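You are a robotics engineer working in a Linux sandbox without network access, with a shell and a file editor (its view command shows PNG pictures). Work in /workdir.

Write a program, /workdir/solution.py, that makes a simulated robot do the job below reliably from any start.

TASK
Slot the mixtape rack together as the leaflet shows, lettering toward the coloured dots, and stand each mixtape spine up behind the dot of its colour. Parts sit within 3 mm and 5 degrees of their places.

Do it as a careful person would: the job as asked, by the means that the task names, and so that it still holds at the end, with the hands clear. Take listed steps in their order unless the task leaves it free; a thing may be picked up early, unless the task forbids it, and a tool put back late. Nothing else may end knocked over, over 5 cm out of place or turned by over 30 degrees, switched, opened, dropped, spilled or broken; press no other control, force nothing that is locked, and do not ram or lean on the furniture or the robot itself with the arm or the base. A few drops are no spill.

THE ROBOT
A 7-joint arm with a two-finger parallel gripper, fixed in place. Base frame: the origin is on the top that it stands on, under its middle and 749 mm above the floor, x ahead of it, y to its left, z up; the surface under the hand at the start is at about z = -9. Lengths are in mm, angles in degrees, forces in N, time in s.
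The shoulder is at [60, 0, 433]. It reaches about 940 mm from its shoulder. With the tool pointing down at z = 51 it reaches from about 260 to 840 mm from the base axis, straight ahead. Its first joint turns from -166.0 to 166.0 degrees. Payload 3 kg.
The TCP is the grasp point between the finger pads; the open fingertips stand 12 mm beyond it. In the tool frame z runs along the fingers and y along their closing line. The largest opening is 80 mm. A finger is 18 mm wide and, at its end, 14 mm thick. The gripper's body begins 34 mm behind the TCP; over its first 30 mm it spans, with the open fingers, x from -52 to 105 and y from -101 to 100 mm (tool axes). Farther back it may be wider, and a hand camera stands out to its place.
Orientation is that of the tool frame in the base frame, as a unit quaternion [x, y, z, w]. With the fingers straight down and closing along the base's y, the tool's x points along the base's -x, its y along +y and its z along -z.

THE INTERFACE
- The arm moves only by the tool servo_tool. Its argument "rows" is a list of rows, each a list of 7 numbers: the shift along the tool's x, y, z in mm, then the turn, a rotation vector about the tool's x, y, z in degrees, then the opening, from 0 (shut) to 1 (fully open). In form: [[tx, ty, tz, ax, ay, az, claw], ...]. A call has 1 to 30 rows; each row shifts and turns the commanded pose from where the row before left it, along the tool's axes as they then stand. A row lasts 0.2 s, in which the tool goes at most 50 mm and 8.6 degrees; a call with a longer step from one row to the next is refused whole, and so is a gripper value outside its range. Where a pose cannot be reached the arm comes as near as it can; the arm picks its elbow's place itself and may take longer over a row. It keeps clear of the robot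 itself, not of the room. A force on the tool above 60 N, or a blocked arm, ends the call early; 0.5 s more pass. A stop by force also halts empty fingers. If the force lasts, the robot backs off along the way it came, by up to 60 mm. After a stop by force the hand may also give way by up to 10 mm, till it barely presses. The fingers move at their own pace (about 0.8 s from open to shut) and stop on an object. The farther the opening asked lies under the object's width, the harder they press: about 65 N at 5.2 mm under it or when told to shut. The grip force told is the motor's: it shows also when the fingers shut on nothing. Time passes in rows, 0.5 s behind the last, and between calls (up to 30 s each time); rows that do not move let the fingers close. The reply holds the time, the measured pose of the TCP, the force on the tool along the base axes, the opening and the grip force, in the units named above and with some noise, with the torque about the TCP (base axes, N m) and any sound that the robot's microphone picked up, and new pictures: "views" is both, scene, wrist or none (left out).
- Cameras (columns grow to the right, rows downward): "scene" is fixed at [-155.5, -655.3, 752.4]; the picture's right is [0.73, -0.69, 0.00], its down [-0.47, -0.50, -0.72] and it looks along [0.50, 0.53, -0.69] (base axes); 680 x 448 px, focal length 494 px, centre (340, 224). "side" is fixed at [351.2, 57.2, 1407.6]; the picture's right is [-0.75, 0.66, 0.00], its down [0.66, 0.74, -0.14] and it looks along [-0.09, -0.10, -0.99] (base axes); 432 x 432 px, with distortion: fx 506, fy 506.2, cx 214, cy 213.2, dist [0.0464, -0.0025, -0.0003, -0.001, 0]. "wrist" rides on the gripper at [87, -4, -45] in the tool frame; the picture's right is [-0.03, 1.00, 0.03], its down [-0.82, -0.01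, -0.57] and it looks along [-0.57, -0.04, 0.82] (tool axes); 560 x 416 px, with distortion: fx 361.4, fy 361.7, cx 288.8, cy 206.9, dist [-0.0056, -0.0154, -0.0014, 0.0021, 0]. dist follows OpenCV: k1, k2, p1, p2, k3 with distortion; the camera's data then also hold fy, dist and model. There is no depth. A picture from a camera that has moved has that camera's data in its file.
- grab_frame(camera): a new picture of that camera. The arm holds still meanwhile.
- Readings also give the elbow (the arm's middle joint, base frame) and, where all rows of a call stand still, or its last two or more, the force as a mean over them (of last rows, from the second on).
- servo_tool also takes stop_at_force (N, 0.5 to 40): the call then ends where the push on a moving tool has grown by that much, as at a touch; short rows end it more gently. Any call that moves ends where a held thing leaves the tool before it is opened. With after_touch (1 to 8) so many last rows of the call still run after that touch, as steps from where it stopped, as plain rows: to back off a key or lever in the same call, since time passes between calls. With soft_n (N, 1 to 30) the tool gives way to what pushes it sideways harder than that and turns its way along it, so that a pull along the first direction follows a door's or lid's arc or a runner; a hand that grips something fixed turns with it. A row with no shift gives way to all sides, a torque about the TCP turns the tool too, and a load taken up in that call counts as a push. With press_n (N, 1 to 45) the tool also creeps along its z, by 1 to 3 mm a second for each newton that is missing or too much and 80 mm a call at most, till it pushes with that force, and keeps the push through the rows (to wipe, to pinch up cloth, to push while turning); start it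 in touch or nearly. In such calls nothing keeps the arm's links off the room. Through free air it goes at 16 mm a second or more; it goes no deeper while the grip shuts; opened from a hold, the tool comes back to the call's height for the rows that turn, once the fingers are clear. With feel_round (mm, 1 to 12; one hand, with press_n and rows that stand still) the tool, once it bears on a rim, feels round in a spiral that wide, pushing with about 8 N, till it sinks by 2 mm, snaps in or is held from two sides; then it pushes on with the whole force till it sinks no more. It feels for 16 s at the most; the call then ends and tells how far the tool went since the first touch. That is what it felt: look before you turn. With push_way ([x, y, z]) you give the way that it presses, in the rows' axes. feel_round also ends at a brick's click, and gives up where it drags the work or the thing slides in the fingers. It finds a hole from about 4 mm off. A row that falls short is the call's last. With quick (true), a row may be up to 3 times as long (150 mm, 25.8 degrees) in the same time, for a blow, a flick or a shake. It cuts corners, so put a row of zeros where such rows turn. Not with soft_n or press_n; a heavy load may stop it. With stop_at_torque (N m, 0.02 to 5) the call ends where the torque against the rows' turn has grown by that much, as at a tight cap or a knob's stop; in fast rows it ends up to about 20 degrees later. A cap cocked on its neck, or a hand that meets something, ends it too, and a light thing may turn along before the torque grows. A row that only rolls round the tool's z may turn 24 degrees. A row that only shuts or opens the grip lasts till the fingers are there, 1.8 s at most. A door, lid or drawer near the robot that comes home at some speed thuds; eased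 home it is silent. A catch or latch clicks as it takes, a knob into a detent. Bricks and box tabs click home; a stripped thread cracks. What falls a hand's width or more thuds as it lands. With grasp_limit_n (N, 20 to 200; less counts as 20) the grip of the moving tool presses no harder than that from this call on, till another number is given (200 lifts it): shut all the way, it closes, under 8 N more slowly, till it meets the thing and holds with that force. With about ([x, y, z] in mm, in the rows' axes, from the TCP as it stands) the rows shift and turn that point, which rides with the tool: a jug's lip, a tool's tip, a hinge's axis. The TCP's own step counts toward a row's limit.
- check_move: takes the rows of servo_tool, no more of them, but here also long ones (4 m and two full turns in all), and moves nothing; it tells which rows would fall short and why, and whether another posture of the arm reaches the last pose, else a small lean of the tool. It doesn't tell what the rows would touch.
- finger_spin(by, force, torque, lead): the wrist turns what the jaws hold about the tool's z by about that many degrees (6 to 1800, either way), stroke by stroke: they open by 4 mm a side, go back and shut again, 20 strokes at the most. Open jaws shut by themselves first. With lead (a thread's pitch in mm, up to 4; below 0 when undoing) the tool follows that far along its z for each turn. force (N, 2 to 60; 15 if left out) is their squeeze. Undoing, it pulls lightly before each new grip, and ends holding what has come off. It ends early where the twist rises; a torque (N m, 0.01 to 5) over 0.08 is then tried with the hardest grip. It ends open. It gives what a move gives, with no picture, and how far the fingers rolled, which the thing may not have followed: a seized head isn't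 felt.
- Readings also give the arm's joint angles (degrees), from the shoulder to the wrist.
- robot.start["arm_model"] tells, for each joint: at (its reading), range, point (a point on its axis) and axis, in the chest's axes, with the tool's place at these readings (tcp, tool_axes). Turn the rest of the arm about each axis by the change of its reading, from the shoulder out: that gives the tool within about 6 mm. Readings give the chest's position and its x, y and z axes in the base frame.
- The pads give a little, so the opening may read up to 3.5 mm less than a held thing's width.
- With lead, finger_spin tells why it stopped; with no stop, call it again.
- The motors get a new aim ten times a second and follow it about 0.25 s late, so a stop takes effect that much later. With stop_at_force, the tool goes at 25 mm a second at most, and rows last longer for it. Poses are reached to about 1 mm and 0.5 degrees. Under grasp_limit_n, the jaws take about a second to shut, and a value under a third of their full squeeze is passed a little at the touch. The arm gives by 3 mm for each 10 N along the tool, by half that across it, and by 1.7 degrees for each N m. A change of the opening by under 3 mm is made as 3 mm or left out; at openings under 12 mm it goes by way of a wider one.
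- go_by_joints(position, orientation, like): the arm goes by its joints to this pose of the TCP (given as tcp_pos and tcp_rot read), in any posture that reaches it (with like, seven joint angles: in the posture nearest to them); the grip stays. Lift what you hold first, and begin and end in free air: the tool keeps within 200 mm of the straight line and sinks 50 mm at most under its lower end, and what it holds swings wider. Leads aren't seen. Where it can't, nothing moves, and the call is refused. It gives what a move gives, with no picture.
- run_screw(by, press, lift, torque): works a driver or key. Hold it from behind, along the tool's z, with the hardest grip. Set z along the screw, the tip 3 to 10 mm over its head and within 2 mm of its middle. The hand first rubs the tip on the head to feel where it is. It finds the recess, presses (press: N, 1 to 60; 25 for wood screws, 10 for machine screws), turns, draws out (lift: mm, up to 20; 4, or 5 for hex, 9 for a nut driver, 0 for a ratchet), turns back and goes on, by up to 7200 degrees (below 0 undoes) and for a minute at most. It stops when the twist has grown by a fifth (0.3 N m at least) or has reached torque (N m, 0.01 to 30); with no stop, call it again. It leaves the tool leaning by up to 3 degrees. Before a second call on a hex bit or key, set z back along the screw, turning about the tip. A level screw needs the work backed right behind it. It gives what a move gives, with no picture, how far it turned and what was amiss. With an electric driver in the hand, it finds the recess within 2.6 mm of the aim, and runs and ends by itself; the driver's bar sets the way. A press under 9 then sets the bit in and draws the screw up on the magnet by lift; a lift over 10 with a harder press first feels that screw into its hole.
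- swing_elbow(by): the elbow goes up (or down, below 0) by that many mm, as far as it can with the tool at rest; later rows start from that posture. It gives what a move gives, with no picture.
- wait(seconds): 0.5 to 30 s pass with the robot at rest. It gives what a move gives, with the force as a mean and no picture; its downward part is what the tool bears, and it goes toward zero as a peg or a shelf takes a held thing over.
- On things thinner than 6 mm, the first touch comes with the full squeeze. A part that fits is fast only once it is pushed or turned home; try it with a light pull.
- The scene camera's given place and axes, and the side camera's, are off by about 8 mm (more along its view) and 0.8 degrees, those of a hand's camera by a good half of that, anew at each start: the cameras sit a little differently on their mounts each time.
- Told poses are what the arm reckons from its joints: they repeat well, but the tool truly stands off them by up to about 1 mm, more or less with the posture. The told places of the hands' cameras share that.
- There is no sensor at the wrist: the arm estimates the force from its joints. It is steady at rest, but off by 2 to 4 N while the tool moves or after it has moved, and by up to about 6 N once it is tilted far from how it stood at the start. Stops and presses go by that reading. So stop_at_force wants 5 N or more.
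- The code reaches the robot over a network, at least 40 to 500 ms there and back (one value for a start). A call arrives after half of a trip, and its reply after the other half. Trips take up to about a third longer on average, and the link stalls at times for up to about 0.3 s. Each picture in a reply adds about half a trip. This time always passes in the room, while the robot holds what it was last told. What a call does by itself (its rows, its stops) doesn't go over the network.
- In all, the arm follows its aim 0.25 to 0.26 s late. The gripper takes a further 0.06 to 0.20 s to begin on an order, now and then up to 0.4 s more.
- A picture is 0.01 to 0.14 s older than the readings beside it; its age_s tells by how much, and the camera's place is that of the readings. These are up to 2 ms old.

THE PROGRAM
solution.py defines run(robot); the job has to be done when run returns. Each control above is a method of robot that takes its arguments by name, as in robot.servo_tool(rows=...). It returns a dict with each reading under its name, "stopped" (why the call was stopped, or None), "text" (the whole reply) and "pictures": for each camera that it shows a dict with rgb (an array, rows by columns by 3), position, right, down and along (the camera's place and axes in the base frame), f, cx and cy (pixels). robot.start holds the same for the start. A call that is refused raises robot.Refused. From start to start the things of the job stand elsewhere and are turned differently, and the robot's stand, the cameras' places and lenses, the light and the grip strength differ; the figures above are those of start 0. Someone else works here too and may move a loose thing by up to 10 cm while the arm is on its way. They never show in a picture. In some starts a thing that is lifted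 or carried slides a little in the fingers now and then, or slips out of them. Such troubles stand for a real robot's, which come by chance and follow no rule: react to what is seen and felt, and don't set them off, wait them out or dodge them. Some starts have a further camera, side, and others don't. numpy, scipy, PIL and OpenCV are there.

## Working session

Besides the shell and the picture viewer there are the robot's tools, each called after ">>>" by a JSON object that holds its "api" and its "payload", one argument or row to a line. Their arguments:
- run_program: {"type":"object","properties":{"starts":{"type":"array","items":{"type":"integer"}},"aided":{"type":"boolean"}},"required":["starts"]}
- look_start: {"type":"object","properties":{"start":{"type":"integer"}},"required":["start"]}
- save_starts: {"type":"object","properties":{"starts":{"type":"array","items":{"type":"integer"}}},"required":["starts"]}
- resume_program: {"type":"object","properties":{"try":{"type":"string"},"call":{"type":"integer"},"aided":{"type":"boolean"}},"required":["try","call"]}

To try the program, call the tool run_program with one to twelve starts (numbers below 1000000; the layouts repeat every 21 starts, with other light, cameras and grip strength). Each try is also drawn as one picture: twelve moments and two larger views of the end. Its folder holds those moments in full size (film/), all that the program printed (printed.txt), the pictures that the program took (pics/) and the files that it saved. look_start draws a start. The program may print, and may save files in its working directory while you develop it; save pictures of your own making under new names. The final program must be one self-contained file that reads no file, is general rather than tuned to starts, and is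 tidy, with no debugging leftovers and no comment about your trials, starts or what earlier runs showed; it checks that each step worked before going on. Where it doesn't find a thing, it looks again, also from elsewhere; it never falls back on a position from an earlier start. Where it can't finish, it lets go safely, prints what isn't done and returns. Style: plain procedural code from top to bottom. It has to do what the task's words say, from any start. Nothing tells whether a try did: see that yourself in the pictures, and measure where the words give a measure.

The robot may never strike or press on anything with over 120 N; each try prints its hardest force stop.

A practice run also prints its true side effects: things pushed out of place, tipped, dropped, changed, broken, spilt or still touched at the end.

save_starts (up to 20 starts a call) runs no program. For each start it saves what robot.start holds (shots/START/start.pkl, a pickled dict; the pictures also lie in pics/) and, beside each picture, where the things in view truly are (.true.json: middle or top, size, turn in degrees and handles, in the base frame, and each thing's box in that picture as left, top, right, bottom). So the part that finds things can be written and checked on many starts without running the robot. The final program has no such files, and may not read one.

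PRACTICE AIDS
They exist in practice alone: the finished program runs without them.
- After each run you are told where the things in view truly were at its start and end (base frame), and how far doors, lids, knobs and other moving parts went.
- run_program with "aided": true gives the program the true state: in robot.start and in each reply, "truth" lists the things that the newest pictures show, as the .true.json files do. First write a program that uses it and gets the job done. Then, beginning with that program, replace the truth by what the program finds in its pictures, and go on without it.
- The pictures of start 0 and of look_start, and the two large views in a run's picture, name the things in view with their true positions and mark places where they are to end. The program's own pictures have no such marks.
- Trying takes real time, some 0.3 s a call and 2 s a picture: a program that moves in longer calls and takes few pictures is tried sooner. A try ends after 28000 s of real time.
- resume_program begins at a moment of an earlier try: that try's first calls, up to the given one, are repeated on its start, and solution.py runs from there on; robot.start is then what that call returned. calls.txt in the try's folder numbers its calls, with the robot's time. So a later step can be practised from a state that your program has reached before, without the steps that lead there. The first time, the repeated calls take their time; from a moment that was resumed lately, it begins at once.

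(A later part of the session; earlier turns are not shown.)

>>> {"api": "run_program", "payload": {
  "starts": [120,121,122,123,124,125,126,127,128,129,130,131]
}}

```text
start 120: the program ran to its end; ended at 1234 s after 479 calls; force stops 0; side effects: none; picture: runs/037_start120/film.png
truly, at the start (base frame, mm): rack divider middle [363.0, 217.0, 31.0], turned 166.0 degrees; rack divider middle [351.0, 171.0, 31.0], turned 166.0 degrees; rack divider middle [339.0, 125.0, 31.0], turned 166.0 degrees; rack divider middle [328.0, 79.0, 31.0], turned 166.0 degrees; front rail middle [145.0, -113.0, 19.0], turned 76.0 degrees; rack sign middle [398.0, -177.0, 51.0], turned 76.0 degrees; red mixtape middle [249.0, -535.0, 36.0], turned 166.0 degrees; orange mixtape middle [119.0, -444.0, 36.0], turned 166.0 degrees; yellow mixtape middle [268.0, -463.0, 36.0], turned 166.0 degrees; green mixtape middle [128.0, -408.0, 36.0], turned 166.0 degrees; teal mixtape middle [286.0, -390.0, 36.0], turned 166.0 degrees; blue mixtape middle [110.0, -481.0, 36.0], turned 166.0 degrees; purple mixtape middle [258.0, -499.0, 36.0], turned 166.0 degrees; pink mixtape middle [277.0, -426.0, 36.0], turned 166.0 degrees; white mixtape middle [137.0, -372.0, 36.0], turned 166.0 degrees; tape rack base middle [271.0, -145.0, 17.0], turned -104.0 degrees
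truly, at the end (base frame, mm): rack divider middle [312.0, 16.0, 36.0], turned 166.0 degrees; rack divider middle [285.0, -92.0, 36.0], turned 166.0 degrees; rack divider middle [258.0, -199.0, 36.0], turned 166.0 degrees; rack divider middle [231.0, -306.0, 36.0], turned 166.0 degrees; front rail middle [213.0, -130.0, 49.0], turned 76.0 degrees; rack sign middle [330.0, -160.0, 80.0], turned -104.0 degrees; red mixtape middle [306.0, -4.0, 57.0], turned 167.0 degrees; orange mixtape middle [298.0, -38.0, 57.0], turned -15.0 degrees; yellow mixtape middle [290.0, -71.0, 57.0], turned 166.0 degrees; green mixtape middle [279.0, -112.0, 57.0], turned 166.0 degrees; teal mixtape middle [273.0, -146.0, 57.0], turned 167.0 degrees; blue mixtape middle [262.0, -179.0, 57.0], turned -15.0 degrees; purple mixtape middle [252.0, -219.0, 57.0], turned -15.0 degrees; pink mixtape middle [244.0, -253.0, 57.0], turned -14.0 degrees; white mixtape middle [235.0, -286.0, 57.0], turned 166.0 degrees; tape rack base middle [271.0, -145.0, 17.0], turned -104.0 degrees
The rack is built and all mixtapes are in their places.

start 121: the program ran to its end; ended at 1020 s after 476 calls; force stops 0; side effects: wj swift foot tipped; wj swift collar tipped; wj swift knob tipped; picture: runs/037_start121/film.png
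truly, at the start (base frame, mm): rack divider middle [431.0, 699.0, 37.0], turned 172.0 degrees; rack divider middle [425.0, 655.0, 37.0], turned 172.0 degrees; rack divider middle [419.0, 611.0, 37.0], turned 172.0 degrees; rack divider middle [413.0, 567.0, 37.0], turned 171.0 degrees; front rail middle [261.0, 368.0, 26.0], turned 82.0 degrees; rack sign middle [504.0, 334.0, 55.0], turned 82.0 degrees; red mixtape middle [402.0, -16.0, 41.0], turned 172.0 degrees; orange mixtape middle [271.0, 55.0, 41.0], turned 172.0 degrees; yellow mixtape middle [412.0, 54.0, 41.0], turned 172.0 degrees; green mixtape middle [276.0, 90.0, 41.0], turned 172.0 degrees; teal mixtape middle [422.0, 124.0, 41.0], turned 172.0 degrees; blue mixtape middle [266.0, 20.0, 41.0], turned 172.0 degrees; purple mixtape middle [407.0, 19.0, 41.0], turned 172.0 degrees; pink mixtape middle [417.0, 89.0, 41.0], turned 172.0 degrees; white mixtape middle [281.0, 126.0, 41.0], turned 172.0 degrees; tape rack base middle [383.0, 351.0, 24.0], turned -98.0 degrees
truly, at the end (base frame, mm): rack divider middle [401.0, 505.0, 42.0], turned 172.0 degrees; rack divider middle [387.0, 401.0, 42.0], turned 172.0 degrees; rack divider middle [374.0, 298.0, 42.0], turned 172.0 degrees; rack divider middle [360.0, 195.0, 42.0], turned 172.0 degrees; front rail middle [324.0, 358.0, 54.0], turned 83.0 degrees; rack sign middle [436.0, 343.0, 83.0], turned -98.0 degrees; red mixtape middle [398.0, 485.0, 61.0], turned 172.0 degrees; orange mixtape middle [394.0, 453.0, 61.0], turned -8.0 degrees; yellow mixtape middle [390.0, 421.0, 61.0], turned 172.0 degrees; green mixtape middle [384.0, 382.0, 61.0], turned -8.0 degrees; teal mixtape middle [380.0, 350.0, 61.0], turned -8.0 degrees; blue mixtape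 middle [376.0, 317.0, 61.0], turned -8.0 degrees; purple mixtape middle [371.0, 278.0, 61.0], turned 172.0 degrees; pink mixtape middle [366.0, 247.0, 61.0], turned -8.0 degrees; white mixtape middle [363.0, 214.0, 61.0], turned -8.0 degrees; tape rack base middle [380.0, 350.0, 24.0], turned -98.0 degrees
the sign: the fingers don't hold it
The rack is built and all mixtapes are in their places.

start 122: the program ran to its end; ended at 1601 s after 567 calls; force stops 0; side effects: none; picture: runs/037_start122/film.png
truly, at the start (base frame, mm): rack divider middle [341.0, 243.0, 33.0], turned 174.0 degrees; rack divider middle [336.0, 198.0, 33.0], turned 174.0 degrees; rack divider middle [331.0, 152.0, 33.0], turned 174.0 degrees; rack divider middle [326.0, 107.0, 33.0], turned 174.0 degrees; front rail middle [178.0, -101.0, 21.0], turned 84.0 degrees; rack sign middle [427.0, -128.0, 52.0], turned 84.0 degrees; red mixtape middle [334.0, -489.0, 38.0], turned 174.0 degrees; orange mixtape middle [198.0, -420.0, 38.0], turned 174.0 degrees; yellow mixtape middle [342.0, -418.0, 38.0], turned 174.0 degrees; green mixtape middle [195.0, -383.0, 38.0], turned 174.0 degrees; teal mixtape middle [349.0, -346.0, 38.0], turned 174.0 degrees; blue mixtape middle [194.0, -456.0, 38.0], turned 174.0 degrees; purple mixtape middle [338.0, -454.0, 38.0], turned 174.0 degrees; pink mixtape middle [346.0, -382.0, 38.0], turned 174.0 degrees; white mixtape middle [206.0, -348.0, 38.0], turned 174.0 degrees; mixtape rack leaflet middle [583.0, -80.0, 130.0], turned -96.0 degrees
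truly, at the end (base frame, mm): rack divider middle [319.0, 44.0, 38.0], turned 174.0 degrees; rack divider middle [308.0, -62.0, 38.0], turned 174.0 degrees; rack divider middle [297.0, -168.0, 38.0], turned 174.0 degrees; rack divider middle [285.0, -274.0, 38.0], turned 174.0 degrees; front rail middle [245.0, -108.0, 50.0], turned 84.0 degrees; rack sign middle [360.0, -120.0, 80.0], turned -96.0 degrees; red mixtape middle [317.0, 24.0, 58.0], turned -5.0 degrees; orange mixtape middle [313.0, -9.0, 58.0], turned -6.0 degrees; yellow mixtape middle [311.0, -42.0, 58.0], turned 174.0 degrees; green mixtape middle [306.0, -82.0, 58.0], turned -6.0 degrees; teal mixtape middle [346.0, -326.0, 33.0], turned 174.0 degrees; blue mixtape middle [299.0, -148.0, 58.0], turned -6.0 degrees; purple mixtape middle [295.0, -188.0, 58.0], turned 173.0 degrees; pink mixtape middle [291.0, -221.0, 58.0], turned -6.0 degrees; white mixtape middle [288.0, -254.0, 58.0], turned 174.0 degrees; tape rack base middle [302.0, -115.0, 20.0], turned -96.0 degrees
the mixtape for dot 5: it does not go in
the mixtape for dot 5: no grip brings it to its place
the mixtape for dot 5: no grip brings it to its place
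the mixtape for dot 5: no grip brings it to its place
the mixtape for dot 5: no grip brings it to its place
Not done: the mixtape for dot 5

start 123: the program ran to its end; ended at 1208 s after 551 calls; force stops 2, the hardest at 62 N; side effects: none; picture: runs/037_start123/film.png
truly, at the start (base frame, mm): rack divider middle [308.0, 183.0, 30.0], turned 179.0 degrees; rack divider middle [307.0, 138.0, 30.0], turned 179.0 degrees; rack divider middle [306.0, 92.0, 30.0], turned 179.0 degrees; rack divider middle [305.0, 47.0, 30.0], turned 179.0 degrees; front rail middle [175.0, -172.0, 18.0], turned 89.0 degrees; rack sign middle [425.0, -178.0, 49.0], turned 89.0 degrees; red mixtape middle [363.0, -544.0, 34.0], turned 179.0 degrees; orange mixtape middle [222.0, -487.0, 34.0], turned 179.0 degrees; yellow mixtape middle [365.0, -472.0, 34.0], turned 179.0 degrees; green mixtape middle [223.0, -451.0, 34.0], turned 179.0 degrees; teal mixtape middle [367.0, -400.0, 34.0], turned 0.0 degrees; blue mixtape middle [222.0, -523.0, 34.0], turned 179.0 degrees; purple mixtape middle [364.0, -508.0, 34.0], turned 178.0 degrees; pink mixtape middle [366.0, -436.0, 34.0], turned 179.0 degrees; white mixtape middle [224.0, -415.0, 34.0], turned 179.0 degrees; mixtape rack leaflet middle [583.0, -64.0, 125.0], turned -88.0 degrees
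truly, at the end (base frame, mm): rack divider middle [305.0, -16.0, 35.0], turned 178.0 degrees; rack divider middle [302.0, -122.0, 35.0], turned 178.0 degrees; rack divider middle [299.0, -228.0, 35.0], turned 178.0 degrees; rack divider middle [296.0, -334.0, 35.0], turned 179.0 degrees; front rail middle [243.0, -174.0, 47.0], turned 88.0 degrees; rack sign middle [358.0, -177.0, 77.0], turned -92.0 degrees; red mixtape middle [304.0, -36.0, 55.0], turned 179.0 degrees; orange mixtape middle [303.0, -69.0, 55.0], turned -1.0 degrees; yellow mixtape middle [302.0, -102.0, 54.0], turned -2.0 degrees; green mixtape middle [300.0, -142.0, 56.0], turned -1.0 degrees; teal mixtape middle [300.0, -175.0, 55.0], turned -1.0 degrees; blue mixtape middle [299.0, -208.0, 55.0], turned 179.0 degrees; purple mixtape middle [298.0, -248.0, 55.0], turned 179.0 degrees; pink mixtape middle [297.0, -281.0, 55.0], turned 178.0 degrees; white mixtape middle [297.0, -314.0, 55.0], turned 178.0 degrees; tape rack base middle [301.0, -175.0, 17.0], turned -92.0 degrees
the mixtape for dot 7: the fingers don't hold it
the mixtape for dot 8: the fingers don't hold it
The rack is built and all mixtapes are in their places.

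start 124: the program ran to its end; ended at 1371 s after 627 calls; force stops 0; side effects: wj swift foot tipped; wj swift collar tipped; wj swift knob tipped; picture: runs/037_start124/film.png
truly, at the start (base frame, mm): rack divider middle [257.0, 254.0, 29.0], turned -166.0 degrees; rack divider middle [261.0, 207.0, 29.0], turned -165.0 degrees; rack divider middle [272.0, 162.0, 29.0], turned -165.0 degrees; rack divider middle [284.0, 117.0, 29.0], turned -165.0 degrees; front rail middle [217.0, -133.0, 17.0], turned 105.0 degrees; rack sign middle [464.0, -69.0, 48.0], turned 105.0 degrees; red mixtape middle [504.0, -445.0, 34.0], turned -165.0 degrees; orange mixtape middle [351.0, -428.0, 34.0], turned -165.0 degrees; yellow mixtape middle [486.0, -374.0, 34.0], turned -165.0 degrees; green mixtape middle [341.0, -393.0, 34.0], turned -165.0 degrees; teal mixtape middle [467.0, -303.0, 34.0], turned -165.0 degrees; blue mixtape middle [360.0, -464.0, 34.0], turned -165.0 degrees; purple mixtape middle [495.0, -410.0, 34.0], turned -165.0 degrees; pink mixtape middle [477.0, -339.0, 34.0], turned -165.0 degrees; white mixtape middle [332.0, -357.0, 34.0], turned -165.0 degrees; mixtape rack leaflet middle [556.0, 184.0, 120.0], turned -76.0 degrees
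truly, at the end (base frame, mm): rack divider middle [300.0, 55.0, 34.0], turned -165.0 degrees; rack divider middle [327.0, -49.0, 34.0], turned -165.0 degrees; rack divider middle [354.0, -154.0, 34.0], turned -165.0 degrees; rack divider middle [382.0, -258.0, 34.0], turned -165.0 degrees; front rail middle [284.0, -117.0, 46.0], turned 105.0 degrees; rack sign middle [398.0, -87.0, 77.0], turned -75.0 degrees; red mixtape middle [304.0, 36.0, 54.0], turned -164.0 degrees; orange mixtape middle [313.0, 3.0, 54.0], turned 14.0 degrees; yellow mixtape middle [322.0, -29.0, 54.0], turned -165.0 degrees; green mixtape middle [332.0, -69.0, 54.0], turned 16.0 degrees; teal mixtape middle [340.0, -102.0, 54.0], turned -165.0 degrees; blue mixtape middle [349.0, -134.0, 54.0], turned -165.0 degrees; purple mixtape middle [359.0, -173.0, 54.0], turned -166.0 degrees; pink mixtape middle [367.0, -206.0, 54.0], turned 15.0 degrees; white mixtape middle [376.0, -238.0, 54.0], turned 15.0 degrees; tape rack base middle [341.0, -101.0, 16.0], turned -75.0 degrees
the mixtape for dot 9: the fingers don't hold it
the mixtape for dot 9: the arm was stopped on its way (the held thing left the tool; the commanded pose is now the measured one)
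The rack is built and all mixtapes are in their places.

start 125: the program ran to its end; ended at 1099 s after 491 calls; force stops 0; side effects: none; picture: runs/037_start125/film.png
truly, at the start (base frame, mm): rack divider middle [308.0, -615.0, 34.0], turned 0.0 degrees; rack divider middle [314.0, -569.0, 34.0], turned 0.0 degrees; rack divider middle [308.0, -523.0, 34.0], turned -179.0 degrees; rack divider middle [307.0, -476.0, 34.0], turned 0.0 degrees; front rail middle [432.0, -250.0, 22.0], turned -90.0 degrees; rack sign middle [178.0, -252.0, 53.0], turned -90.0 degrees; red mixtape middle [230.0, 121.0, 39.0], turned 1.0 degrees; orange mixtape middle [375.0, 68.0, 39.0], turned 0.0 degrees; yellow mixtape middle [231.0, 48.0, 39.0], turned 0.0 degrees; green mixtape middle [375.0, 31.0, 39.0], turned 0.0 degrees; teal mixtape middle [231.0, -25.0, 39.0], turned 0.0 degrees; blue mixtape middle [375.0, 104.0, 39.0], turned 0.0 degrees; purple mixtape middle [230.0, 85.0, 39.0], turned 0.0 degrees; pink mixtape middle [238.0, 12.0, 39.0], turned 0.0 degrees; white mixtape middle [375.0, -5.0, 39.0], turned 0.0 degrees; tape rack base middle [305.0, -251.0, 21.0], turned 90.0 degrees
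truly, at the end (base frame, mm): rack divider middle [307.0, -413.0, 39.0], turned 1.0 degrees; rack divider middle [306.0, -305.0, 39.0], turned 1.0 degrees; rack divider middle [305.0, -198.0, 39.0], turned -179.0 degrees; rack divider middle [304.0, -90.0, 39.0], turned 1.0 degrees; front rail middle [364.0, -251.0, 51.0], turned -89.0 degrees; rack sign middle [247.0, -253.0, 82.0], turned 90.0 degrees; red mixtape middle [308.0, -393.0, 59.0], turned 1.0 degrees; orange mixtape middle [306.0, -359.0, 59.0], turned 180.0 degrees; yellow mixtape middle [307.0, -326.0, 59.0], turned 0.0 degrees; green mixtape middle [307.0, -285.0, 59.0], turned -180.0 degrees; teal mixtape middle [306.0, -252.0, 59.0], turned 1.0 degrees; blue mixtape middle [305.0, -218.0, 59.0], turned -180.0 degrees; purple mixtape middle [305.0, -178.0, 59.0], turned -1.0 degrees; pink mixtape middle [305.0, -144.0, 59.0], turned 0.0 degrees; white mixtape middle [305.0, -110.0, 59.0], turned 0.0 degrees; tape rack base middle [305.0, -252.0, 21.0], turned 90.0 degrees
the mixtape for dot 3: the fingers don't hold it
The rack is built and all mixtapes are in their places.

start 126: the program ran to its end; ended at 1054 s after 446 calls; force stops 0; side effects: none; picture: runs/037_start126/film.png
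truly, at the start (base frame, mm): rack divider middle [371.0, 243.0, 29.0], turned 169.0 degrees; rack divider middle [363.0, 199.0, 29.0], turned 169.0 degrees; rack divider middle [354.0, 155.0, 29.0], turned 169.0 degrees; rack divider middle [346.0, 111.0, 29.0], turned 169.0 degrees; front rail middle [179.0, -73.0, 17.0], turned 83.0 degrees; rack sign middle [428.0, -128.0, 47.0], turned 79.0 degrees; red mixtape middle [309.0, -476.0, 33.0], turned 169.0 degrees; orange mixtape middle [180.0, -398.0, 33.0], turned 169.0 degrees; yellow mixtape middle [322.0, -406.0, 33.0], turned 169.0 degrees; green mixtape middle [187.0, -362.0, 33.0], turned 169.0 degrees; teal mixtape middle [335.0, -336.0, 33.0], turned 169.0 degrees; blue mixtape middle [174.0, -433.0, 33.0], turned 169.0 degrees; purple mixtape middle [315.0, -441.0, 33.0], turned 169.0 degrees; pink mixtape middle [328.0, -371.0, 33.0], turned 169.0 degrees; white mixtape middle [193.0, -327.0, 33.0], turned 168.0 degrees; mixtape rack leaflet middle [621.0, 20.0, 128.0], turned -98.0 degrees
truly, at the end (base frame, mm): rack divider middle [333.0, 48.0, 33.0], turned 170.0 degrees; rack divider middle [314.0, -55.0, 33.0], turned 169.0 degrees; rack divider middle [295.0, -158.0, 33.0], turned 169.0 degrees; rack divider middle [276.0, -262.0, 33.0], turned 169.0 degrees; front rail middle [248.0, -96.0, 45.0], turned 79.0 degrees; rack sign middle [360.0, -118.0, 75.0], turned -101.0 degrees; red mixtape middle [329.0, 29.0, 53.0], turned -10.0 degrees; orange mixtape middle [323.0, -4.0, 53.0], turned -10.0 degrees; yellow mixtape middle [316.0, -36.0, 53.0], turned -11.0 degrees; green mixtape middle [309.0, -74.0, 53.0], turned -10.0 degrees; teal mixtape middle [303.0, -107.0, 53.0], turned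 170.0 degrees; blue mixtape middle [298.0, -139.0, 53.0], turned -11.0 degrees; purple mixtape middle [289.0, -178.0, 53.0], turned -10.0 degrees; pink mixtape middle [284.0, -210.0, 53.0], turned 169.0 degrees; white mixtape middle [279.0, -242.0, 53.0], turned 169.0 degrees; tape rack base middle [304.0, -107.0, 16.0], turned -101.0 degrees
The rack is built and all mixtapes are in their places.

start 127: the program ran to its end; ended at 1014 s after 425 calls; force stops 0; side effects: none; picture: runs/037_start127/film.png
truly, at the start (base frame, mm): rack divider middle [313.0, 48.0, 29.0], turned 174.0 degrees; rack divider middle [309.0, 3.0, 29.0], turned 174.0 degrees; rack divider middle [304.0, -43.0, 29.0], turned -5.0 degrees; rack divider middle [300.0, -89.0, 29.0], turned 174.0 degrees; front rail middle [152.0, -299.0, 17.0], turned 84.0 degrees; rack sign middle [404.0, -324.0, 48.0], turned 84.0 degrees; red mixtape middle [313.0, -688.0, 33.0], turned 174.0 degrees; orange mixtape middle [176.0, -620.0, 33.0], turned 174.0 degrees; yellow mixtape middle [320.0, -616.0, 33.0], turned 174.0 degrees; green mixtape middle [179.0, -584.0, 33.0], turned 174.0 degrees; teal mixtape middle [328.0, -543.0, 33.0], turned 174.0 degrees; blue mixtape middle [172.0, -656.0, 33.0], turned 174.0 degrees; purple mixtape middle [317.0, -652.0, 33.0], turned -6.0 degrees; pink mixtape middle [324.0, -579.0, 33.0], turned 174.0 degrees; white mixtape middle [183.0, -547.0, 33.0], turned 174.0 degrees; tape rack base middle [278.0, -312.0, 16.0], turned -96.0 degrees
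truly, at the end (base frame, mm): rack divider middle [294.0, -151.0, 34.0], turned 174.0 degrees; rack divider middle [283.0, -258.0, 34.0], turned 175.0 degrees; rack divider middle [273.0, -365.0, 34.0], turned -5.0 degrees; rack divider middle [263.0, -471.0, 34.0], turned 175.0 degrees; front rail middle [220.0, -306.0, 46.0], turned 84.0 degrees; rack sign middle [336.0, -317.0, 76.0], turned -95.0 degrees; red mixtape middle [293.0, -171.0, 53.0], turned -6.0 degrees; orange mixtape middle [288.0, -205.0, 54.0], turned 174.0 degrees; yellow mixtape middle [285.0, -238.0, 53.0], turned 175.0 degrees; green mixtape middle [281.0, -278.0, 53.0], turned 174.0 degrees; teal mixtape middle [278.0, -311.0, 53.0], turned -5.0 degrees; blue mixtape middle [275.0, -345.0, 53.0], turned 175.0 degrees; purple mixtape middle [271.0, -385.0, 54.0], turned -7.0 degrees; pink mixtape middle [268.0, -418.0, 54.0], turned -6.0 degrees; white mixtape middle [265.0, -451.0, 54.0], turned 174.0 degrees; tape rack base middle [278.0, -311.0, 16.0], turned -96.0 degrees
The rack is built and all mixtapes are in their places.

start 128: the program ran to its end; ended at 1011 s after 460 calls; force stops 0; side effects: none; picture: runs/037_start128/film.png
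truly, at the start (base frame, mm): rack divider middle [406.0, 78.0, 33.0], turned 148.0 degrees; rack divider middle [382.0, 38.0, 33.0], turned 148.0 degrees; rack divider middle [357.0, -2.0, 33.0], turned 148.0 degrees; rack divider middle [332.0, -42.0, 33.0], turned 148.0 degrees; front rail middle [103.0, -170.0, 21.0], turned 58.0 degrees; rack sign middle [323.0, -305.0, 52.0], turned 58.0 degrees; red mixtape middle [77.0, -599.0, 37.0], turned 148.0 degrees; orange mixtape middle [-19.0, -475.0, 37.0], turned 149.0 degrees; yellow mixtape middle [116.0, -536.0, 37.0], turned 148.0 degrees; green mixtape middle [0.0, -443.0, 37.0], turned 148.0 degrees; teal mixtape middle [155.0, -473.0, 37.0], turned 148.0 degrees; blue mixtape middle [-39.0, -507.0, 37.0], turned 148.0 degrees; purple mixtape middle [96.0, -568.0, 37.0], turned 148.0 degrees; pink mixtape middle [135.0, -504.0, 37.0], turned 148.0 degrees; white mixtape middle [20.0, -412.0, 37.0], turned 148.0 degrees; tape rack base middle [213.0, -237.0, 19.0], turned -122.0 degrees
truly, at the end (base frame, mm): rack divider middle [299.0, -98.0, 38.0], turned 148.0 degrees; rack divider middle [241.0, -191.0, 38.0], turned 149.0 degrees; rack divider middle [184.0, -284.0, 38.0], turned 149.0 degrees; rack divider middle [127.0, -378.0, 38.0], turned 149.0 degrees; front rail middle [162.0, -206.0, 50.0], turned 59.0 degrees; rack sign middle [263.0, -269.0, 81.0], turned -122.0 degrees; red mixtape middle [287.0, -114.0, 58.0], turned -31.0 degrees; orange mixtape middle [270.0, -144.0, 58.0], turned -31.0 degrees; yellow mixtape middle [252.0, -173.0, 59.0], turned -32.0 degrees; green mixtape middle [231.0, -208.0, 59.0], turned -31.0 degrees; teal mixtape middle [212.0, -237.0, 58.0], turned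 149.0 degrees; blue mixtape middle [195.0, -267.0, 58.0], turned 148.0 degrees; purple mixtape middle [174.0, -302.0, 58.0], turned 148.0 degrees; pink mixtape middle [155.0, -331.0, 58.0], turned -31.0 degrees; white mixtape middle [138.0, -360.0, 59.0], turned 148.0 degrees; tape rack base middle [213.0, -237.0, 19.0], turned -122.0 degrees
The rack is built and all mixtapes are in their places.

start 129: the program ran to its end; ended at 957 s after 430 calls; force stops 0; side effects: none; picture: runs/037_start129/film.png
truly, at the start (base frame, mm): rack divider middle [274.0, 209.0, 39.0], turned -175.0 degrees; rack divider middle [272.0, 161.0, 39.0], turned -175.0 degrees; rack divider middle [283.0, 115.0, 39.0], turned -175.0 degrees; rack divider middle [287.0, 68.0, 39.0], turned -174.0 degrees; front rail middle [180.0, -173.0, 26.0], turned 95.0 degrees; rack sign middle [438.0, -148.0, 58.0], turned 95.0 degrees; red mixtape middle [418.0, -533.0, 43.0], turned -175.0 degrees; orange mixtape middle [266.0, -491.0, 43.0], turned -175.0 degrees; yellow mixtape middle [411.0, -458.0, 43.0], turned -175.0 degrees; green mixtape middle [263.0, -454.0, 43.0], turned -175.0 degrees; teal mixtape middle [404.0, -384.0, 43.0], turned -175.0 degrees; blue mixtape middle [270.0, -528.0, 43.0], turned -175.0 degrees; purple mixtape middle [414.0, -496.0, 43.0], turned -175.0 degrees; pink mixtape middle [407.0, -421.0, 43.0], turned -175.0 degrees; white mixtape middle [259.0, -417.0, 43.0], turned -175.0 degrees; mixtape rack leaflet middle [585.0, -33.0, 125.0], turned -83.0 degrees
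truly, at the end (base frame, mm): rack divider middle [294.0, 6.0, 43.0], turned -175.0 degrees; rack divider middle [305.0, -104.0, 43.0], turned -175.0 degrees; rack divider middle [315.0, -213.0, 43.0], turned -175.0 degrees; rack divider middle [325.0, -323.0, 43.0], turned -174.0 degrees; front rail middle [250.0, -164.0, 56.0], turned 95.0 degrees; rack sign middle [369.0, -153.0, 87.0], turned -85.0 degrees; red mixtape middle [297.0, -15.0, 64.0], turned -175.0 degrees; orange mixtape middle [300.0, -49.0, 64.0], turned -174.0 degrees; yellow mixtape middle [303.0, -83.0, 64.0], turned 5.0 degrees; green mixtape middle [306.0, -124.0, 64.0], turned 5.0 degrees; teal mixtape middle [310.0, -158.0, 64.0], turned -175.0 degrees; blue mixtape middle [312.0, -193.0, 64.0], turned -175.0 degrees; purple mixtape middle [316.0, -234.0, 64.0], turned -176.0 degrees; pink mixtape middle [320.0, -268.0, 64.0], turned 5.0 degrees; white mixtape middle [323.0, -302.0, 64.0], turned -175.0 degrees; tape rack base middle [310.0, -158.0, 25.0], turned -85.0 degrees
The rack is built and all mixtapes are in their places.

start 130: the program ran to its end; ended at 1017 s after 450 calls; force stops 0; side effects: none; picture: runs/037_start130/film.png
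truly, at the start (base frame, mm): rack divider middle [238.0, -577.0, 31.0], turned -7.0 degrees; rack divider middle [244.0, -529.0, 31.0], turned -7.0 degrees; rack divider middle [250.0, -482.0, 31.0], turned -7.0 degrees; rack divider middle [256.0, -435.0, 31.0], turned -7.0 degrees; front rail middle [414.0, -220.0, 18.0], turned -106.0 degrees; rack sign middle [154.0, -188.0, 50.0], turned -97.0 degrees; red mixtape middle [257.0, 188.0, 35.0], turned -7.0 degrees; orange mixtape middle [398.0, 114.0, 35.0], turned -7.0 degrees; yellow mixtape middle [247.0, 113.0, 35.0], turned -7.0 degrees; green mixtape middle [393.0, 76.0, 35.0], turned -7.0 degrees; teal mixtape middle [238.0, 38.0, 35.0], turned 173.0 degrees; blue mixtape middle [402.0, 151.0, 35.0], turned -7.0 degrees; purple mixtape middle [252.0, 151.0, 35.0], turned -7.0 degrees; pink mixtape middle [252.0, 75.0, 35.0], turned -7.0 degrees; white mixtape middle [389.0, 39.0, 35.0], turned -7.0 degrees; tape rack base middle [284.0, -204.0, 17.0], turned 83.0 degrees
truly, at the end (base frame, mm): rack divider middle [261.0, -368.0, 36.0], turned -7.0 degrees; rack divider middle [275.0, -257.0, 36.0], turned -8.0 degrees; rack divider middle [290.0, -147.0, 36.0], turned -8.0 degrees; rack divider middle [304.0, -37.0, 36.0], turned -7.0 degrees; front rail middle [343.0, -210.0, 48.0], turned -97.0 degrees; rack sign middle [222.0, -194.0, 80.0], turned 83.0 degrees; red mixtape middle [264.0, -347.0, 56.0], turned -7.0 degrees; orange mixtape middle [269.0, -313.0, 57.0], turned -7.0 degrees; yellow mixtape middle [274.0, -278.0, 57.0], turned -7.0 degrees; green mixtape middle [279.0, -237.0, 56.0], turned 173.0 degrees; teal mixtape middle [283.0, -202.0, 57.0], turned 172.0 degrees; blue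 mixtape middle [287.0, -168.0, 56.0], turned -7.0 degrees; purple mixtape middle [294.0, -127.0, 57.0], turned -8.0 degrees; pink mixtape middle [297.0, -93.0, 57.0], turned -8.0 degrees; white mixtape middle [302.0, -57.0, 57.0], turned -7.0 degrees; tape rack base middle [282.0, -202.0, 17.0], turned 83.0 degrees
The rack is built and all mixtapes are in their places.

start 131: the program ran to its end; ended at 971 s after 445 calls; force stops 1, the hardest at 62 N; side effects: wj swift foot tipped; wj swift collar tipped; wj swift knob tipped; picture: runs/037_start131/film.png
truly, at the start (base frame, mm): rack divider middle [420.0, 93.0, 35.0], turned 149.0 degrees; rack divider middle [395.0, 53.0, 35.0], turned 149.0 degrees; rack divider middle [371.0, 12.0, 35.0], turned 149.0 degrees; rack divider middle [346.0, -28.0, 35.0], turned 149.0 degrees; front rail middle [116.0, -159.0, 23.0], turned 59.0 degrees; rack sign middle [339.0, -293.0, 54.0], turned 59.0 degrees; red mixtape middle [94.0, -592.0, 39.0], turned 149.0 degrees; orange mixtape middle [-3.0, -468.0, 39.0], turned 149.0 degrees; yellow mixtape middle [133.0, -528.0, 39.0], turned 149.0 degrees; green mixtape middle [10.0, -433.0, 39.0], turned 149.0 degrees; teal mixtape middle [172.0, -464.0, 39.0], turned 149.0 degrees; blue mixtape middle [-23.0, -500.0, 39.0], turned 149.0 degrees; purple mixtape middle [114.0, -560.0, 39.0], turned 149.0 degrees; pink mixtape middle [152.0, -496.0, 39.0], turned 149.0 degrees; white mixtape middle [35.0, -404.0, 39.0], turned 149.0 degrees; duster middle [-112.0, -675.0, 10.0], its own corners [[-151.0, -627.0, 7.0], [-188.0, -701.0, -4.0], [-9.0, -660.0, -4.0], [-17.0, -571.0, -3.0]], 32% lying open
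truly, at the end (base frame, mm): rack divider middle [313.0, -85.0, 40.0], turned 149.0 degrees; rack divider middle [256.0, -179.0, 40.0], turned 149.0 degrees; rack divider middle [199.0, -273.0, 40.0], turned 149.0 degrees; rack divider middle [142.0, -368.0, 40.0], turned 149.0 degrees; front rail middle [176.0, -195.0, 52.0], turned 59.0 degrees; rack sign middle [279.0, -257.0, 84.0], turned -121.0 degrees; red mixtape middle [302.0, -102.0, 61.0], turned -31.0 degrees; orange mixtape middle [285.0, -132.0, 61.0], turned -31.0 degrees; yellow mixtape middle [267.0, -161.0, 61.0], turned -31.0 degrees; green mixtape middle [246.0, -197.0, 60.0], turned -31.0 degrees; teal mixtape middle [228.0, -226.0, 60.0], turned 149.0 degrees; blue mixtape middle [211.0, -256.0, 60.0], turned -31.0 degrees; purple mixtape middle [188.0, -291.0, 60.0], turned 148.0 degrees; pink mixtape middle [171.0, -320.0, 61.0], turned -31.0 degrees; white mixtape middle [152.0, -350.0, 60.0], turned 149.0 degrees; tape rack base middle [227.0, -226.0, 21.0], turned -121.0 degrees
The rack is built and all mixtapes are in their places.
```

```bash
cd /workdir; grep -n -e '!!' -e TROUBLE -e UNKNOWN -e FINAL -e DROP -e 'stand up' -e dragged -e missed -e END runs/037_*/log.txt | cut -c10-220
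```

```text
start120/log.txt:367:FINAL [0.8 0.7 0.8 0.2 1.9 0.4 0.2 0.4 0.5 0.7 1.0 0.8 0.5 0.9 0.6]
start120/log.txt:368:END real 1681 cpu 183
start121/log.txt:149:  !! 306.7 {'stopped in row 3': 'the held thing left the tool; the commanded pose is now the measured one'} [505.0, 333.4, 119.7]
start121/log.txt:151:TROUBLE the sign the fingers don't hold it [505.0 333.4 119.7 -118.2 135.6 0.5]
start121/log.txt:414:FINAL [0.9 0.8 0.9 0.8 0.6 1.1 0.2 0.1 1.1 0.1 0.7 0.4 1.8 1.5 0.6]
start121/log.txt:415:END real 1426 cpu 128
start122/log.txt:286:TROUBLE the mixtape for dot 5 it does not go in [310.8 -118.3 217.9 -172.2 8.8 49.3]
start122/log.txt:374:TROUBLE the mixtape for dot 5 no grip
start122/log.txt:450:FINAL [1.0 0.4 0.3 1.7 1.5 0.3 0.2 1.1 0.5 1.1 0.8 0.3 0.6 0.5]
start122/log.txt:497:TROUBLE the mixtape for dot 5 no grip
start122/log.txt:511:FINAL [1.5 1.2 0.3 1.7 1.5 0.3 0.2 1.1 0.7 1.1 0.6 0.6 0.9 0.7]
start122/log.txt:559:TROUBLE the mixtape for dot 5 no grip
start122/log.txt:573:FINAL [2.0 1.6 0.3 1.7 1.5 0.3 0.2 1.1 0.7 1.1 0.9 1.0 1.1 0.6]
start122/log.txt:622:TROUBLE the mixtape for dot 5 no grip
start122/log.txt:636:FINAL [2.3 1.4 0.3 1.7 1.5 0.3 0.2 1.1 1.2 1.1 0.8 1.2 1.5 0.6]
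start122/log.txt:637:END real 2107 cpu 290
start123/log.txt:54:  !! 78.2 {'stopped in row 25': 'the force on the tool passed its limit at 62 N (the readings are from after the stop); the commanded pose is now the measured o [300.9, -158.0, 44.9]
start123/log.txt:55:  !! 81.5 {'stopped in row 2': 'the force on the tool passed its limit at 60 N (the readings are from after the stop); the commanded pose is now the measured on [300.1, -158.7, 44.8]
start123/log.txt:289:  !! 807.2 {'stopped in row 13': 'the held thing left the tool; the commanded pose is now the measured one'} [364.1, -508.4, 129.4]
start123/log.txt:291:TROUBLE the mixtape for dot 7 the fingers don't hold it [364.1 -508.4 129.4 3.1 179.7 0.5]
start123/log.txt:325:  !! 895.4 {'stopped in row 5': 'the held thing left the tool; the commanded pose is now the measured one'} [386.4, -437.4, 102.8]
start123/log.txt:327:TROUBLE the mixtape for dot 8 the fingers don't hold it [386.4 -437.4 102.8 -1.2 -169.4 -0.2]
start123/log.txt:376:stand up 90.149 to [-0.0 -293.4 51.5 69.3 -69.3 69.3]
start123/log.txt:391:stand up 89.935 to [-0.0 -274.4 0.0 0.0 -0.0 -90.0]
start123/log.txt:448:FINAL [1.0 0.8 0.7 0.6 1.9 0.3 0.4 0.6 1.3 1.2 0.1 0.5 0.6 1.2 1.2]
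start123/log.txt:449:END real 1498 cpu 192
start124/log.txt:318:  !! 935.5 {'stopped in row 15': 'the held thing left the tool; the commanded pose is now the measured one'} [324.7, -358.4, 149.0]
start124/log.txt:320:TROUBLE the mixtape for dot 9 the fingers don't hold it [324.7 -358.4 149.0 22.8 -178.4 0.4]
start124/log.txt:372:stand up 100.815 to [-16.9 -250.2 52.5 46.7 80.9 -46.7]
start124/log.txt:387:stand up 90.007 to [0.0 -279.4 0.0 -0.0 0.0 90.0]
start124/log.txt:406:  !! 1136.3 {'heard': 'thud'} [397.2, -314.8, 205.2]
start124/log.txt:408:TROUBLE the mixtape for dot 9 the arm was stopped on its way (the held thing left the tool; the commanded pose is now the measured one) [397.2 -314.8 205.2 63.2 168.4 -0.5]
start124/log.txt:454:stand up 82.361 to [0.0 -298.6 52.5 69.3 -69.3 69.3]
start124/log.txt:469:stand up 89.954 to [0.0 -279.4 0.0 -0.0 -0.0 -90.0]
start124/log.txt:511:FINAL [0.8 0.8 0.6 0.8 0.2 0.4 0.8 0.8 0.5 0.4 1.1 0.7 0.6 0.6 0.6]
start124/log.txt:512:END real 1699 cpu 170
start125/log.txt:263:  !! 741.1 {'heard': 'thud', 'stopped in row 15': 'the held thing left the tool; the commanded pose is now the measured one'} [237.3, 47.7, 157.2]
start125/log.txt:265:TROUBLE the mixtape for dot 3 the fingers don't hold it [237.3 47.7 157.2 0.9 -150.5 0.3]
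start125/log.txt:381:FINAL [0.6 0.4 0.5 0.4 0.7 0.3 1.4 0.5 0.5 0.5 0.4 1.1 0.7 1.6 0.7]
start125/log.txt:382:END real 1519 cpu 146
start126/log.txt:339:FINAL [1.3 0.9 2.0 0.8 1.0 0.6 0.7 0.1 1.0 2.0 1.0 0.5 0.8 0.9 0.6]
start126/log.txt:340:END real 1426 cpu 174
start127/log.txt:333:FINAL [0.8 0.4 1.1 1.3 0.8 1.0 0.8 0.4 1.0 0.5 0.5 1.4 0.9 0.4 1.2]
start127/log.txt:334:END real 1281 cpu 98
start128/log.txt:191:  !! 461.4 {'out of reach, approached as far as the arm can': "row 1 (row 1: the arm would meet the robot's body; short by 11.0 mm and 0.0 degrees)"} [220.7, -108.9, 86.2]
start128/log.txt:355:FINAL [0.4 0.6 0.3 0.3 1.0 0.5 0.8 0.9 0.6 1.1 0.8 0.7 1.1 0.9 0.9]
start128/log.txt:356:END real 1346 cpu 158
start129/log.txt:336:FINAL [0.6 0.7 0.5 0.5 1.2 1.0 0.4 0.7 0.9 0.7 0.7 1.5 0.4 0.7 1.5]
start129/log.txt:337:END real 1339 cpu 155
start130/log.txt:346:FINAL [0.9 0.7 1.2 0.3 0.6 0.9 0.5 0.7 1.2 0.7 1.5 1.7 1.2 1.2 1.2]
start130/log.txt:347:END real 1439 cpu 164
start131/log.txt:54:  !! 80.8 {'stopped in row 4': 'the force on the tool passed its limit at 62 N (the readings are from after the stop); the commanded pose is now the measured on [236.8, -211.2, 49.8]
start131/log.txt:355:FINAL [0.7 1.2 0.6 1.0 0.5 0.6 0.8 0.2 0.1 0.3 0.8 0.3 0.8 0.9 1.0]
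start131/log.txt:356:END real 1335 cpu 137
```

View /workdir/runs/037_start122/film.png

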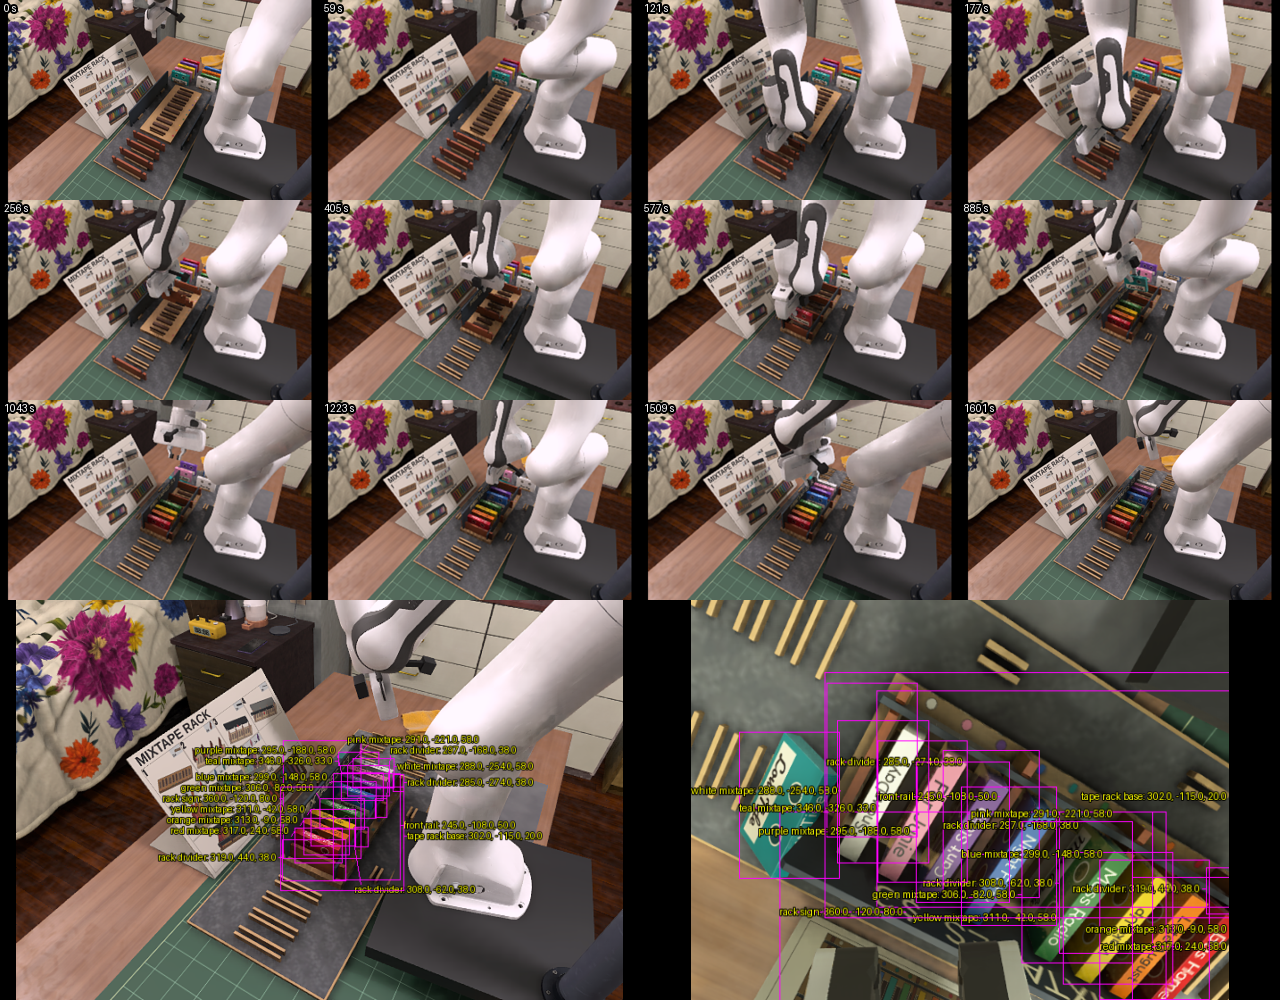

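```bash
cd /workdir && sed -n 222,380p runs/037_start122/log.txt | cut -c1-170
```

```text
  refit base  [-1.2 -0.2 -0.2 -0.1 0.1 0.1] 0.83 377
 snap 50 t 712.3
  refit tape held [-0.0 0.0 0.0 -0.1 0.0 -0.0] 0.99 17
  end [-0.7 0.3 0.1 0.2 -0.4 0.3] STOP [-1.4, 0.7, -1.2]
 snap 51 t 733.4
  refit base  [-0.1 0.1 0.2 0.0 -0.0 0.0] 0.84 348
  refit tape  [-0.3 0.1 -0.1 -0.0 -0.5 -0.1] 1.0 22
  misfit [-0.3 0.2 -0.5 -0.3 0.0 0.4]
take tape [14.0 0.0 61.7 -179.3 0.0 15.7] 0.0 0 8 7.2
 snap 52 t 752.8
  refit tape  [0.6 0.1 0.5 -0.1 -0.2 -0.1] 0.97 28
  width 16.2 16.1 [-0.6, 0.0, -0.8]
  lifted [-0.9, 0.6, -2.9] 16.2 None
 snap 53 t 777.7
  refit tape held [0.0 -0.1 0.3 0.0 -0.1 0.0] 0.96 16
  refit base  [0.4 -0.3 -0.7 -0.1 0.1 -0.0] 0.9 211
 snap 54 t 782.4
  refit tape held [0.2 -0.0 -0.5 -0.0 -0.5 -0.0] 1.0 9
  end [0.7 0.4 0.1 0.1 0.1 -0.0] STOP [0.0, 0.1, -0.1]
 snap 55 t 803.1
  refit base  [0.1 0.0 0.3 -0.0 -0.0 0.0] 0.92 159
  refit tape  [-0.4 -0.0 0.2 0.0 0.1 -0.0] 1.0 11
  misfit [-0.4 -0.0 0.3 -0.4 -0.0 0.2]
take tape [-7.0 0.0 61.7 0.0 160.0 0.0] 0.0 1 8 11.6
 snap 56 t 811.0
  refit tape  [-0.8 0.2 0.2 0.0 -0.2 0.0] 0.99 21
  width 16.2 16.1 [0.5, 1.7, -0.5]
  lifted [1.5, 0.6, -3.2] 16.2 None
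 snap 57 t 835.5
  refit tape held [0.4 0.1 0.3 -0.1 -0.2 -0.0] 0.91 15
  refit base  [-0.1 -0.0 -0.3 -0.2 0.0 0.0] 0.9 203
 snap 58 t 840.2
  refit tape held [3.1 0.1 -9.2 -0.0 10.3 -0.0] 0.82 12
  end [-11.3 1.3 -19.5 0.1 -0.5 -0.4] STOP [0.4, 2.6, -1.1]
 snap 59 t 861.0
  refit tape held [-2.8 -0.2 -0.2 -0.1 -0.1 0.0] 0.72 20
  refit base  [0.2 -0.2 -0.1 -0.1 0.1 -0.0] 0.92 150
 snap 60 t 867.0
  refit tape held [0.2 0.1 0.0 0.0 -0.0 -0.0] 0.77 12
  end [-8.3 0.9 -19.1 0.1 -0.9 0.2] STOP [0.6, 2.2, -2.4]
 snap 61 t 884.6
  refit tape held [-0.5 -0.1 -0.6 -0.0 0.6 0.0] 0.71 20
  refit base  [-0.0 0.2 -0.2 -0.0 0.1 0.0] 0.91 141
 snap 62 t 890.8
  refit tape held [0.8 0.1 -0.3 -0.0 -0.2 -0.0] 0.79 12
  end [-7.9 0.5 -17.6 -0.1 -0.5 -0.3] STOP [0.9, 2.3, -1.7]
 snap 63 t 908.6
  refit tape held [-0.1 -0.1 -0.7 0.0 0.7 0.0] 0.71 20
  refit base  [-0.2 -0.4 -0.0 0.0 0.1 0.0] 0.88 139
 snap 64 t 914.7
  refit tape held [0.7 0.1 -0.4 -0.0 -0.1 -0.0] 0.82 12
  end [-6.9 0.9 -14.3 0.2 0.1 0.1] STOP [0.6, 2.1, -2.2]
 snap 65 t 935.5
  refit tape held [-0.0 -0.2 -0.8 -0.2 1.2 0.0] 0.68 20
  refit base  [0.0 -0.0 -0.2 -0.0 0.0 0.0] 0.92 131
 snap 66 t 941.2
  refit tape held [0.8 0.3 0.0 -0.0 -0.0 -0.0] 0.79 12
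  end [-7.0 1.1 -12.5 -0.1 -0.4 0.1] STOP [2.4, 2.4, -2.7]
 snap 67 t 961.1
  refit tape held [-7.1 -0.6 -0.4 -0.1 0.1 0.1] 0.66 19
  refit base  [0.3 0.3 0.4 -0.0 0.0 -0.0] 0.93 108
 snap 68 t 967.5
  refit tape held [0.6 0.1 0.0 -0.0 0.0 -0.0] 0.77 13
  end [-6.5 1.6 -11.2 0.4 -0.6 0.1] STOP [1.1, 1.6, 0.0]
TROUBLE the mixtape for dot 5 it does not go in [310.8 -118.3 217.9 -172.2 8.8 49.3]
 snap 69 t 1027.4
 snap 70 t 1032.3
 snap 71 t 1035.4
 snap 72 t 1042.6
  refit base  [-1.0 0.1 0.4 0.3 -0.3 -0.0] 0.9 2044
  refit tape  [0.2 -0.2 -0.2 -0.2 0.1 0.0] 0.98 40
  refit tape  [2.0 1.3 -0.0 0.0 -0.1 -2.0] 0.53 36
  refit tape  [3.7 0.9 2.0 16.7 -1.5 -1.4] 0.66 51
  refit tape  [2.0 1.3 -0.0 0.0 -0.1 -2.0] 0.53 36
  refit tape  [0.1 0.8 0.1 -0.0 -0.0 -0.0] 0.99 12
  refit tape  [0.1 0.8 0.1 -0.0 -0.0 -0.0] 0.99 12
  refit tape  [-1.4 0.4 0.2 0.3 0.6 -0.1] 0.97 80
  refit tape  [-0.4 -0.1 0.2 0.1 -0.0 -0.2] 0.97 78
  refit tape  [0.0 0.0 0.0 0.0 0.0 0.0] 0.0 0
  refit tape  [0.0 0.0 0.0 0.0 0.0 0.0] 0.0 0
  refit tape  [0.0 0.0 0.0 -0.0 -0.0 0.0] 0.0 0
  refit tape  [0.0 0.0 0.0 -0.0 -0.0 0.0] 0.0 0
  refit tape  [0.5 0.1 0.0 0.0 0.3 0.1] 0.93 88
  refit tape  [0.7 0.2 0.3 0.1 -0.6 0.2] 0.9 83
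cand tape 0.16 0.53 64 [490.7 123.5 5.1 -0.0 -0.1 83.7]
cand tape 0.14 0.4 73 [141.0 -95.6 4.9 -0.1 0.1 86.6]
cand tape 0.12 0.73 41 [327.7 120.1 5.8 -0.3 -0.0 -6.1]
cand fallen tape 0.65 87 [455.7 -132.7 160.7] 95.043
cand fallen tape 0.66 60 [121.6 -84.6 25.9] 126.243
cand fallen tape 0.6 47 [267.1 -319.1 96.9] 89.697
cand fallen tape 0.66 78 [124.3 19.5 6.1] 70.17
cand fallen tape 0.86 25 [75.2 89.0 25.7] 89.162
cand fallen tape 0.63 44 [272.3 -321.4 91.6] 89.842
cand fallen tape 0.81 19 [81.6 92.3 32.7] 87.371
cand fallen tape 0.6 92 [290.2 -2.3 132.2] 131.95
cand fallen tape 0.56 98 [468.9 -171.4 28.4] 10.092
cand fallen tape 0.81 56 [297.9 -124.0 47.9] 90.604
cand fallen tape 0.75 83 [297.4 -126.1 59.9] 91.731
cand fallen tape 0.79 58 [298.0 -123.9 47.3] 89.512
cand fallen tape 0.74 83 [297.4 -126.1 59.9] 88.29
cand fallen tape 0.49 75 [128.5 19.7 19.6] 71.244
cand fallen tape 0.52 84 [119.6 18.8 -8.6] 75.058
cand fallen tape 0.66 78 [124.9 19.4 7.3] 110.217
cand fallen tape 0.51 75 [128.6 19.7 19.8] 110.125
cand fallen tape 0.53 83 [120.0 18.8 -7.1] 106.5
 snap 73 t 1053.6
  other posture [-69.0 0.8 2.5 142.2 -11.1 22.9 -140.8] [-92.2 0.8 25.7 142.3 -11.7 22.9 -140.0]
 snap 74 t 1057.5
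  other posture [-59.5 -1.3 0.5 140.1 22.5 42.5 90.2] [-35.3 -1.5 -23.7 140.2 21.8 42.2 91.0]
 snap 75 t 1064.7
 snap 76 t 1067.9
  refit base  [0.0 1.1 -0.8 -0.0 -0.1 0.0] 0.84 626
  refit tape  [-0.3 0.1 0.6 0.1 -0.1 -0.1] 0.96 137
  refit tape  [0.0 0.0 0.2 0.2 0.1 -0.1] 0.94 121
  refit tape  [0.0 -0.0 0.0 -0.0 -0.0 -0.0] 0.0 0
  refit tape  [0.0 0.0 0.0 0.0 0.0 -0.0] 0.0 0
  refit tape  [0.2 0.4 -0.4 0.2 -0.0 -0.1] 0.91 141
  refit tape  [-0.0 -0.2 -0.0 -0.0 0.1 0.2] 0.95 135
  refit tape  [0.0 0.0 0.0 0.0 -0.0 0.0] 0.0 0
  refit tape  [0.0 0.0 0.0 -0.0 0.0 -0.0] 0.0 0
cand tape 0.14 0.57 121 [344.0 -350.9 4.8 0.4 0.1 -6.2]
cand fallen tape 0.76 134 [347.1 -325.9 31.8] 47.589
cand fallen tape 0.68 134 [347.7 -325.3 30.1] 47.182
cand fallen tape 0.76 134 [347.0 -325.9 31.8] 132.499
cand fallen tape 0.74 134 [347.0 -325.8 31.7] 132.696
cand fallen tape 0.97 134 [346.8 -326.8 32.9] 129.544
cand fallen tape 0.93 134 [346.9 -326.5 32.6] 49.186
cand fallen tape 0.92 134 [346.9 -326.6 32.6] 130.52
cand fallen tape 0.73 134 [347.1 -325.6 31.3] 132.935
cand fallen tape 0.91 134 [346.9 -326.5 32.6] 130.995
cand fallen tape 0.65 88 [258.6 -620.4 9.1] 92.141
cand fallen tape 0.58 131 [346.1 -335.7 40.7] 130.815
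cand fallen tape 0.79 134 [347.0 -326.1 32.1] 47.821
cand fallen tape 0.55 131 [346.1 -335.8 40.5] 49.135
cand fallen tape 0.53 125 [346.7 -336.0 39.4] 49.345
cand fallen tape 0.72 134 [347.3 -325.6 31.0] 132.668
cand fallen tape 0.54 124 [346.7 -335.9 39.8] 130.813
  refit base  [0.0 0.0 -0.4 -0.0 -0.0 0.0] 0.87 583
  refit tape  [0.1 -0.0 0.3 0.0 -0.0 -0.0] 0.96 137
  refit tape  [0.0 0.1 0.1 0.1 0.0 0.0] 0.95 121
  refit tape  [0.0 -0.0 0.0 -0.0 0.0 -0.0] 0.0 0
  refit tape  [0.0 0.0 0.0 -0.0 -0.0 -0.0] 0.0 0
  refit tape  [0.0 0.1 -0.1 0.1 -0.0 -0.0] 0.93 141
  refit tape  [-0.0 -0.0 0.0 -0.0 0.0 0.0] 0.95 135
  refit tape  [0.0 0.0 0.0 0.0 -0.0 -0.0] 0.0 0
  refit tape  [0.0 0.0 0.0 0.0 -0.0 -0.0] 0.0 0
  refit tape  [0.2 1.3 -0.0 1.4 -0.3 -0.3] 0.91 134
 snap 77 t 1080.9
 snap 78 t 1085.3
 snap 79 t 1093.2
 snap 80 t 1096.6
  refit tape  [-0.4 0.3 0.4 1.2 0.1 1.0] 0.94 142
TROUBLE the mixtape for dot 5 no grip
take tape [7.0 0.0 61.7 -179.3 0.0 15.7] -0.0 0 8 5.4
 snap 81 t 1107.7
  refit tape  [0.2 0.1 0.4 -0.1 0.2 -0.1] 0.99 28
  width 16.2 16.1 [0.0, 0.7, -0.5]
  lifted [-0.6, 0.4, -1.4] 16.2 None
 snap 82 t 1133.6
```

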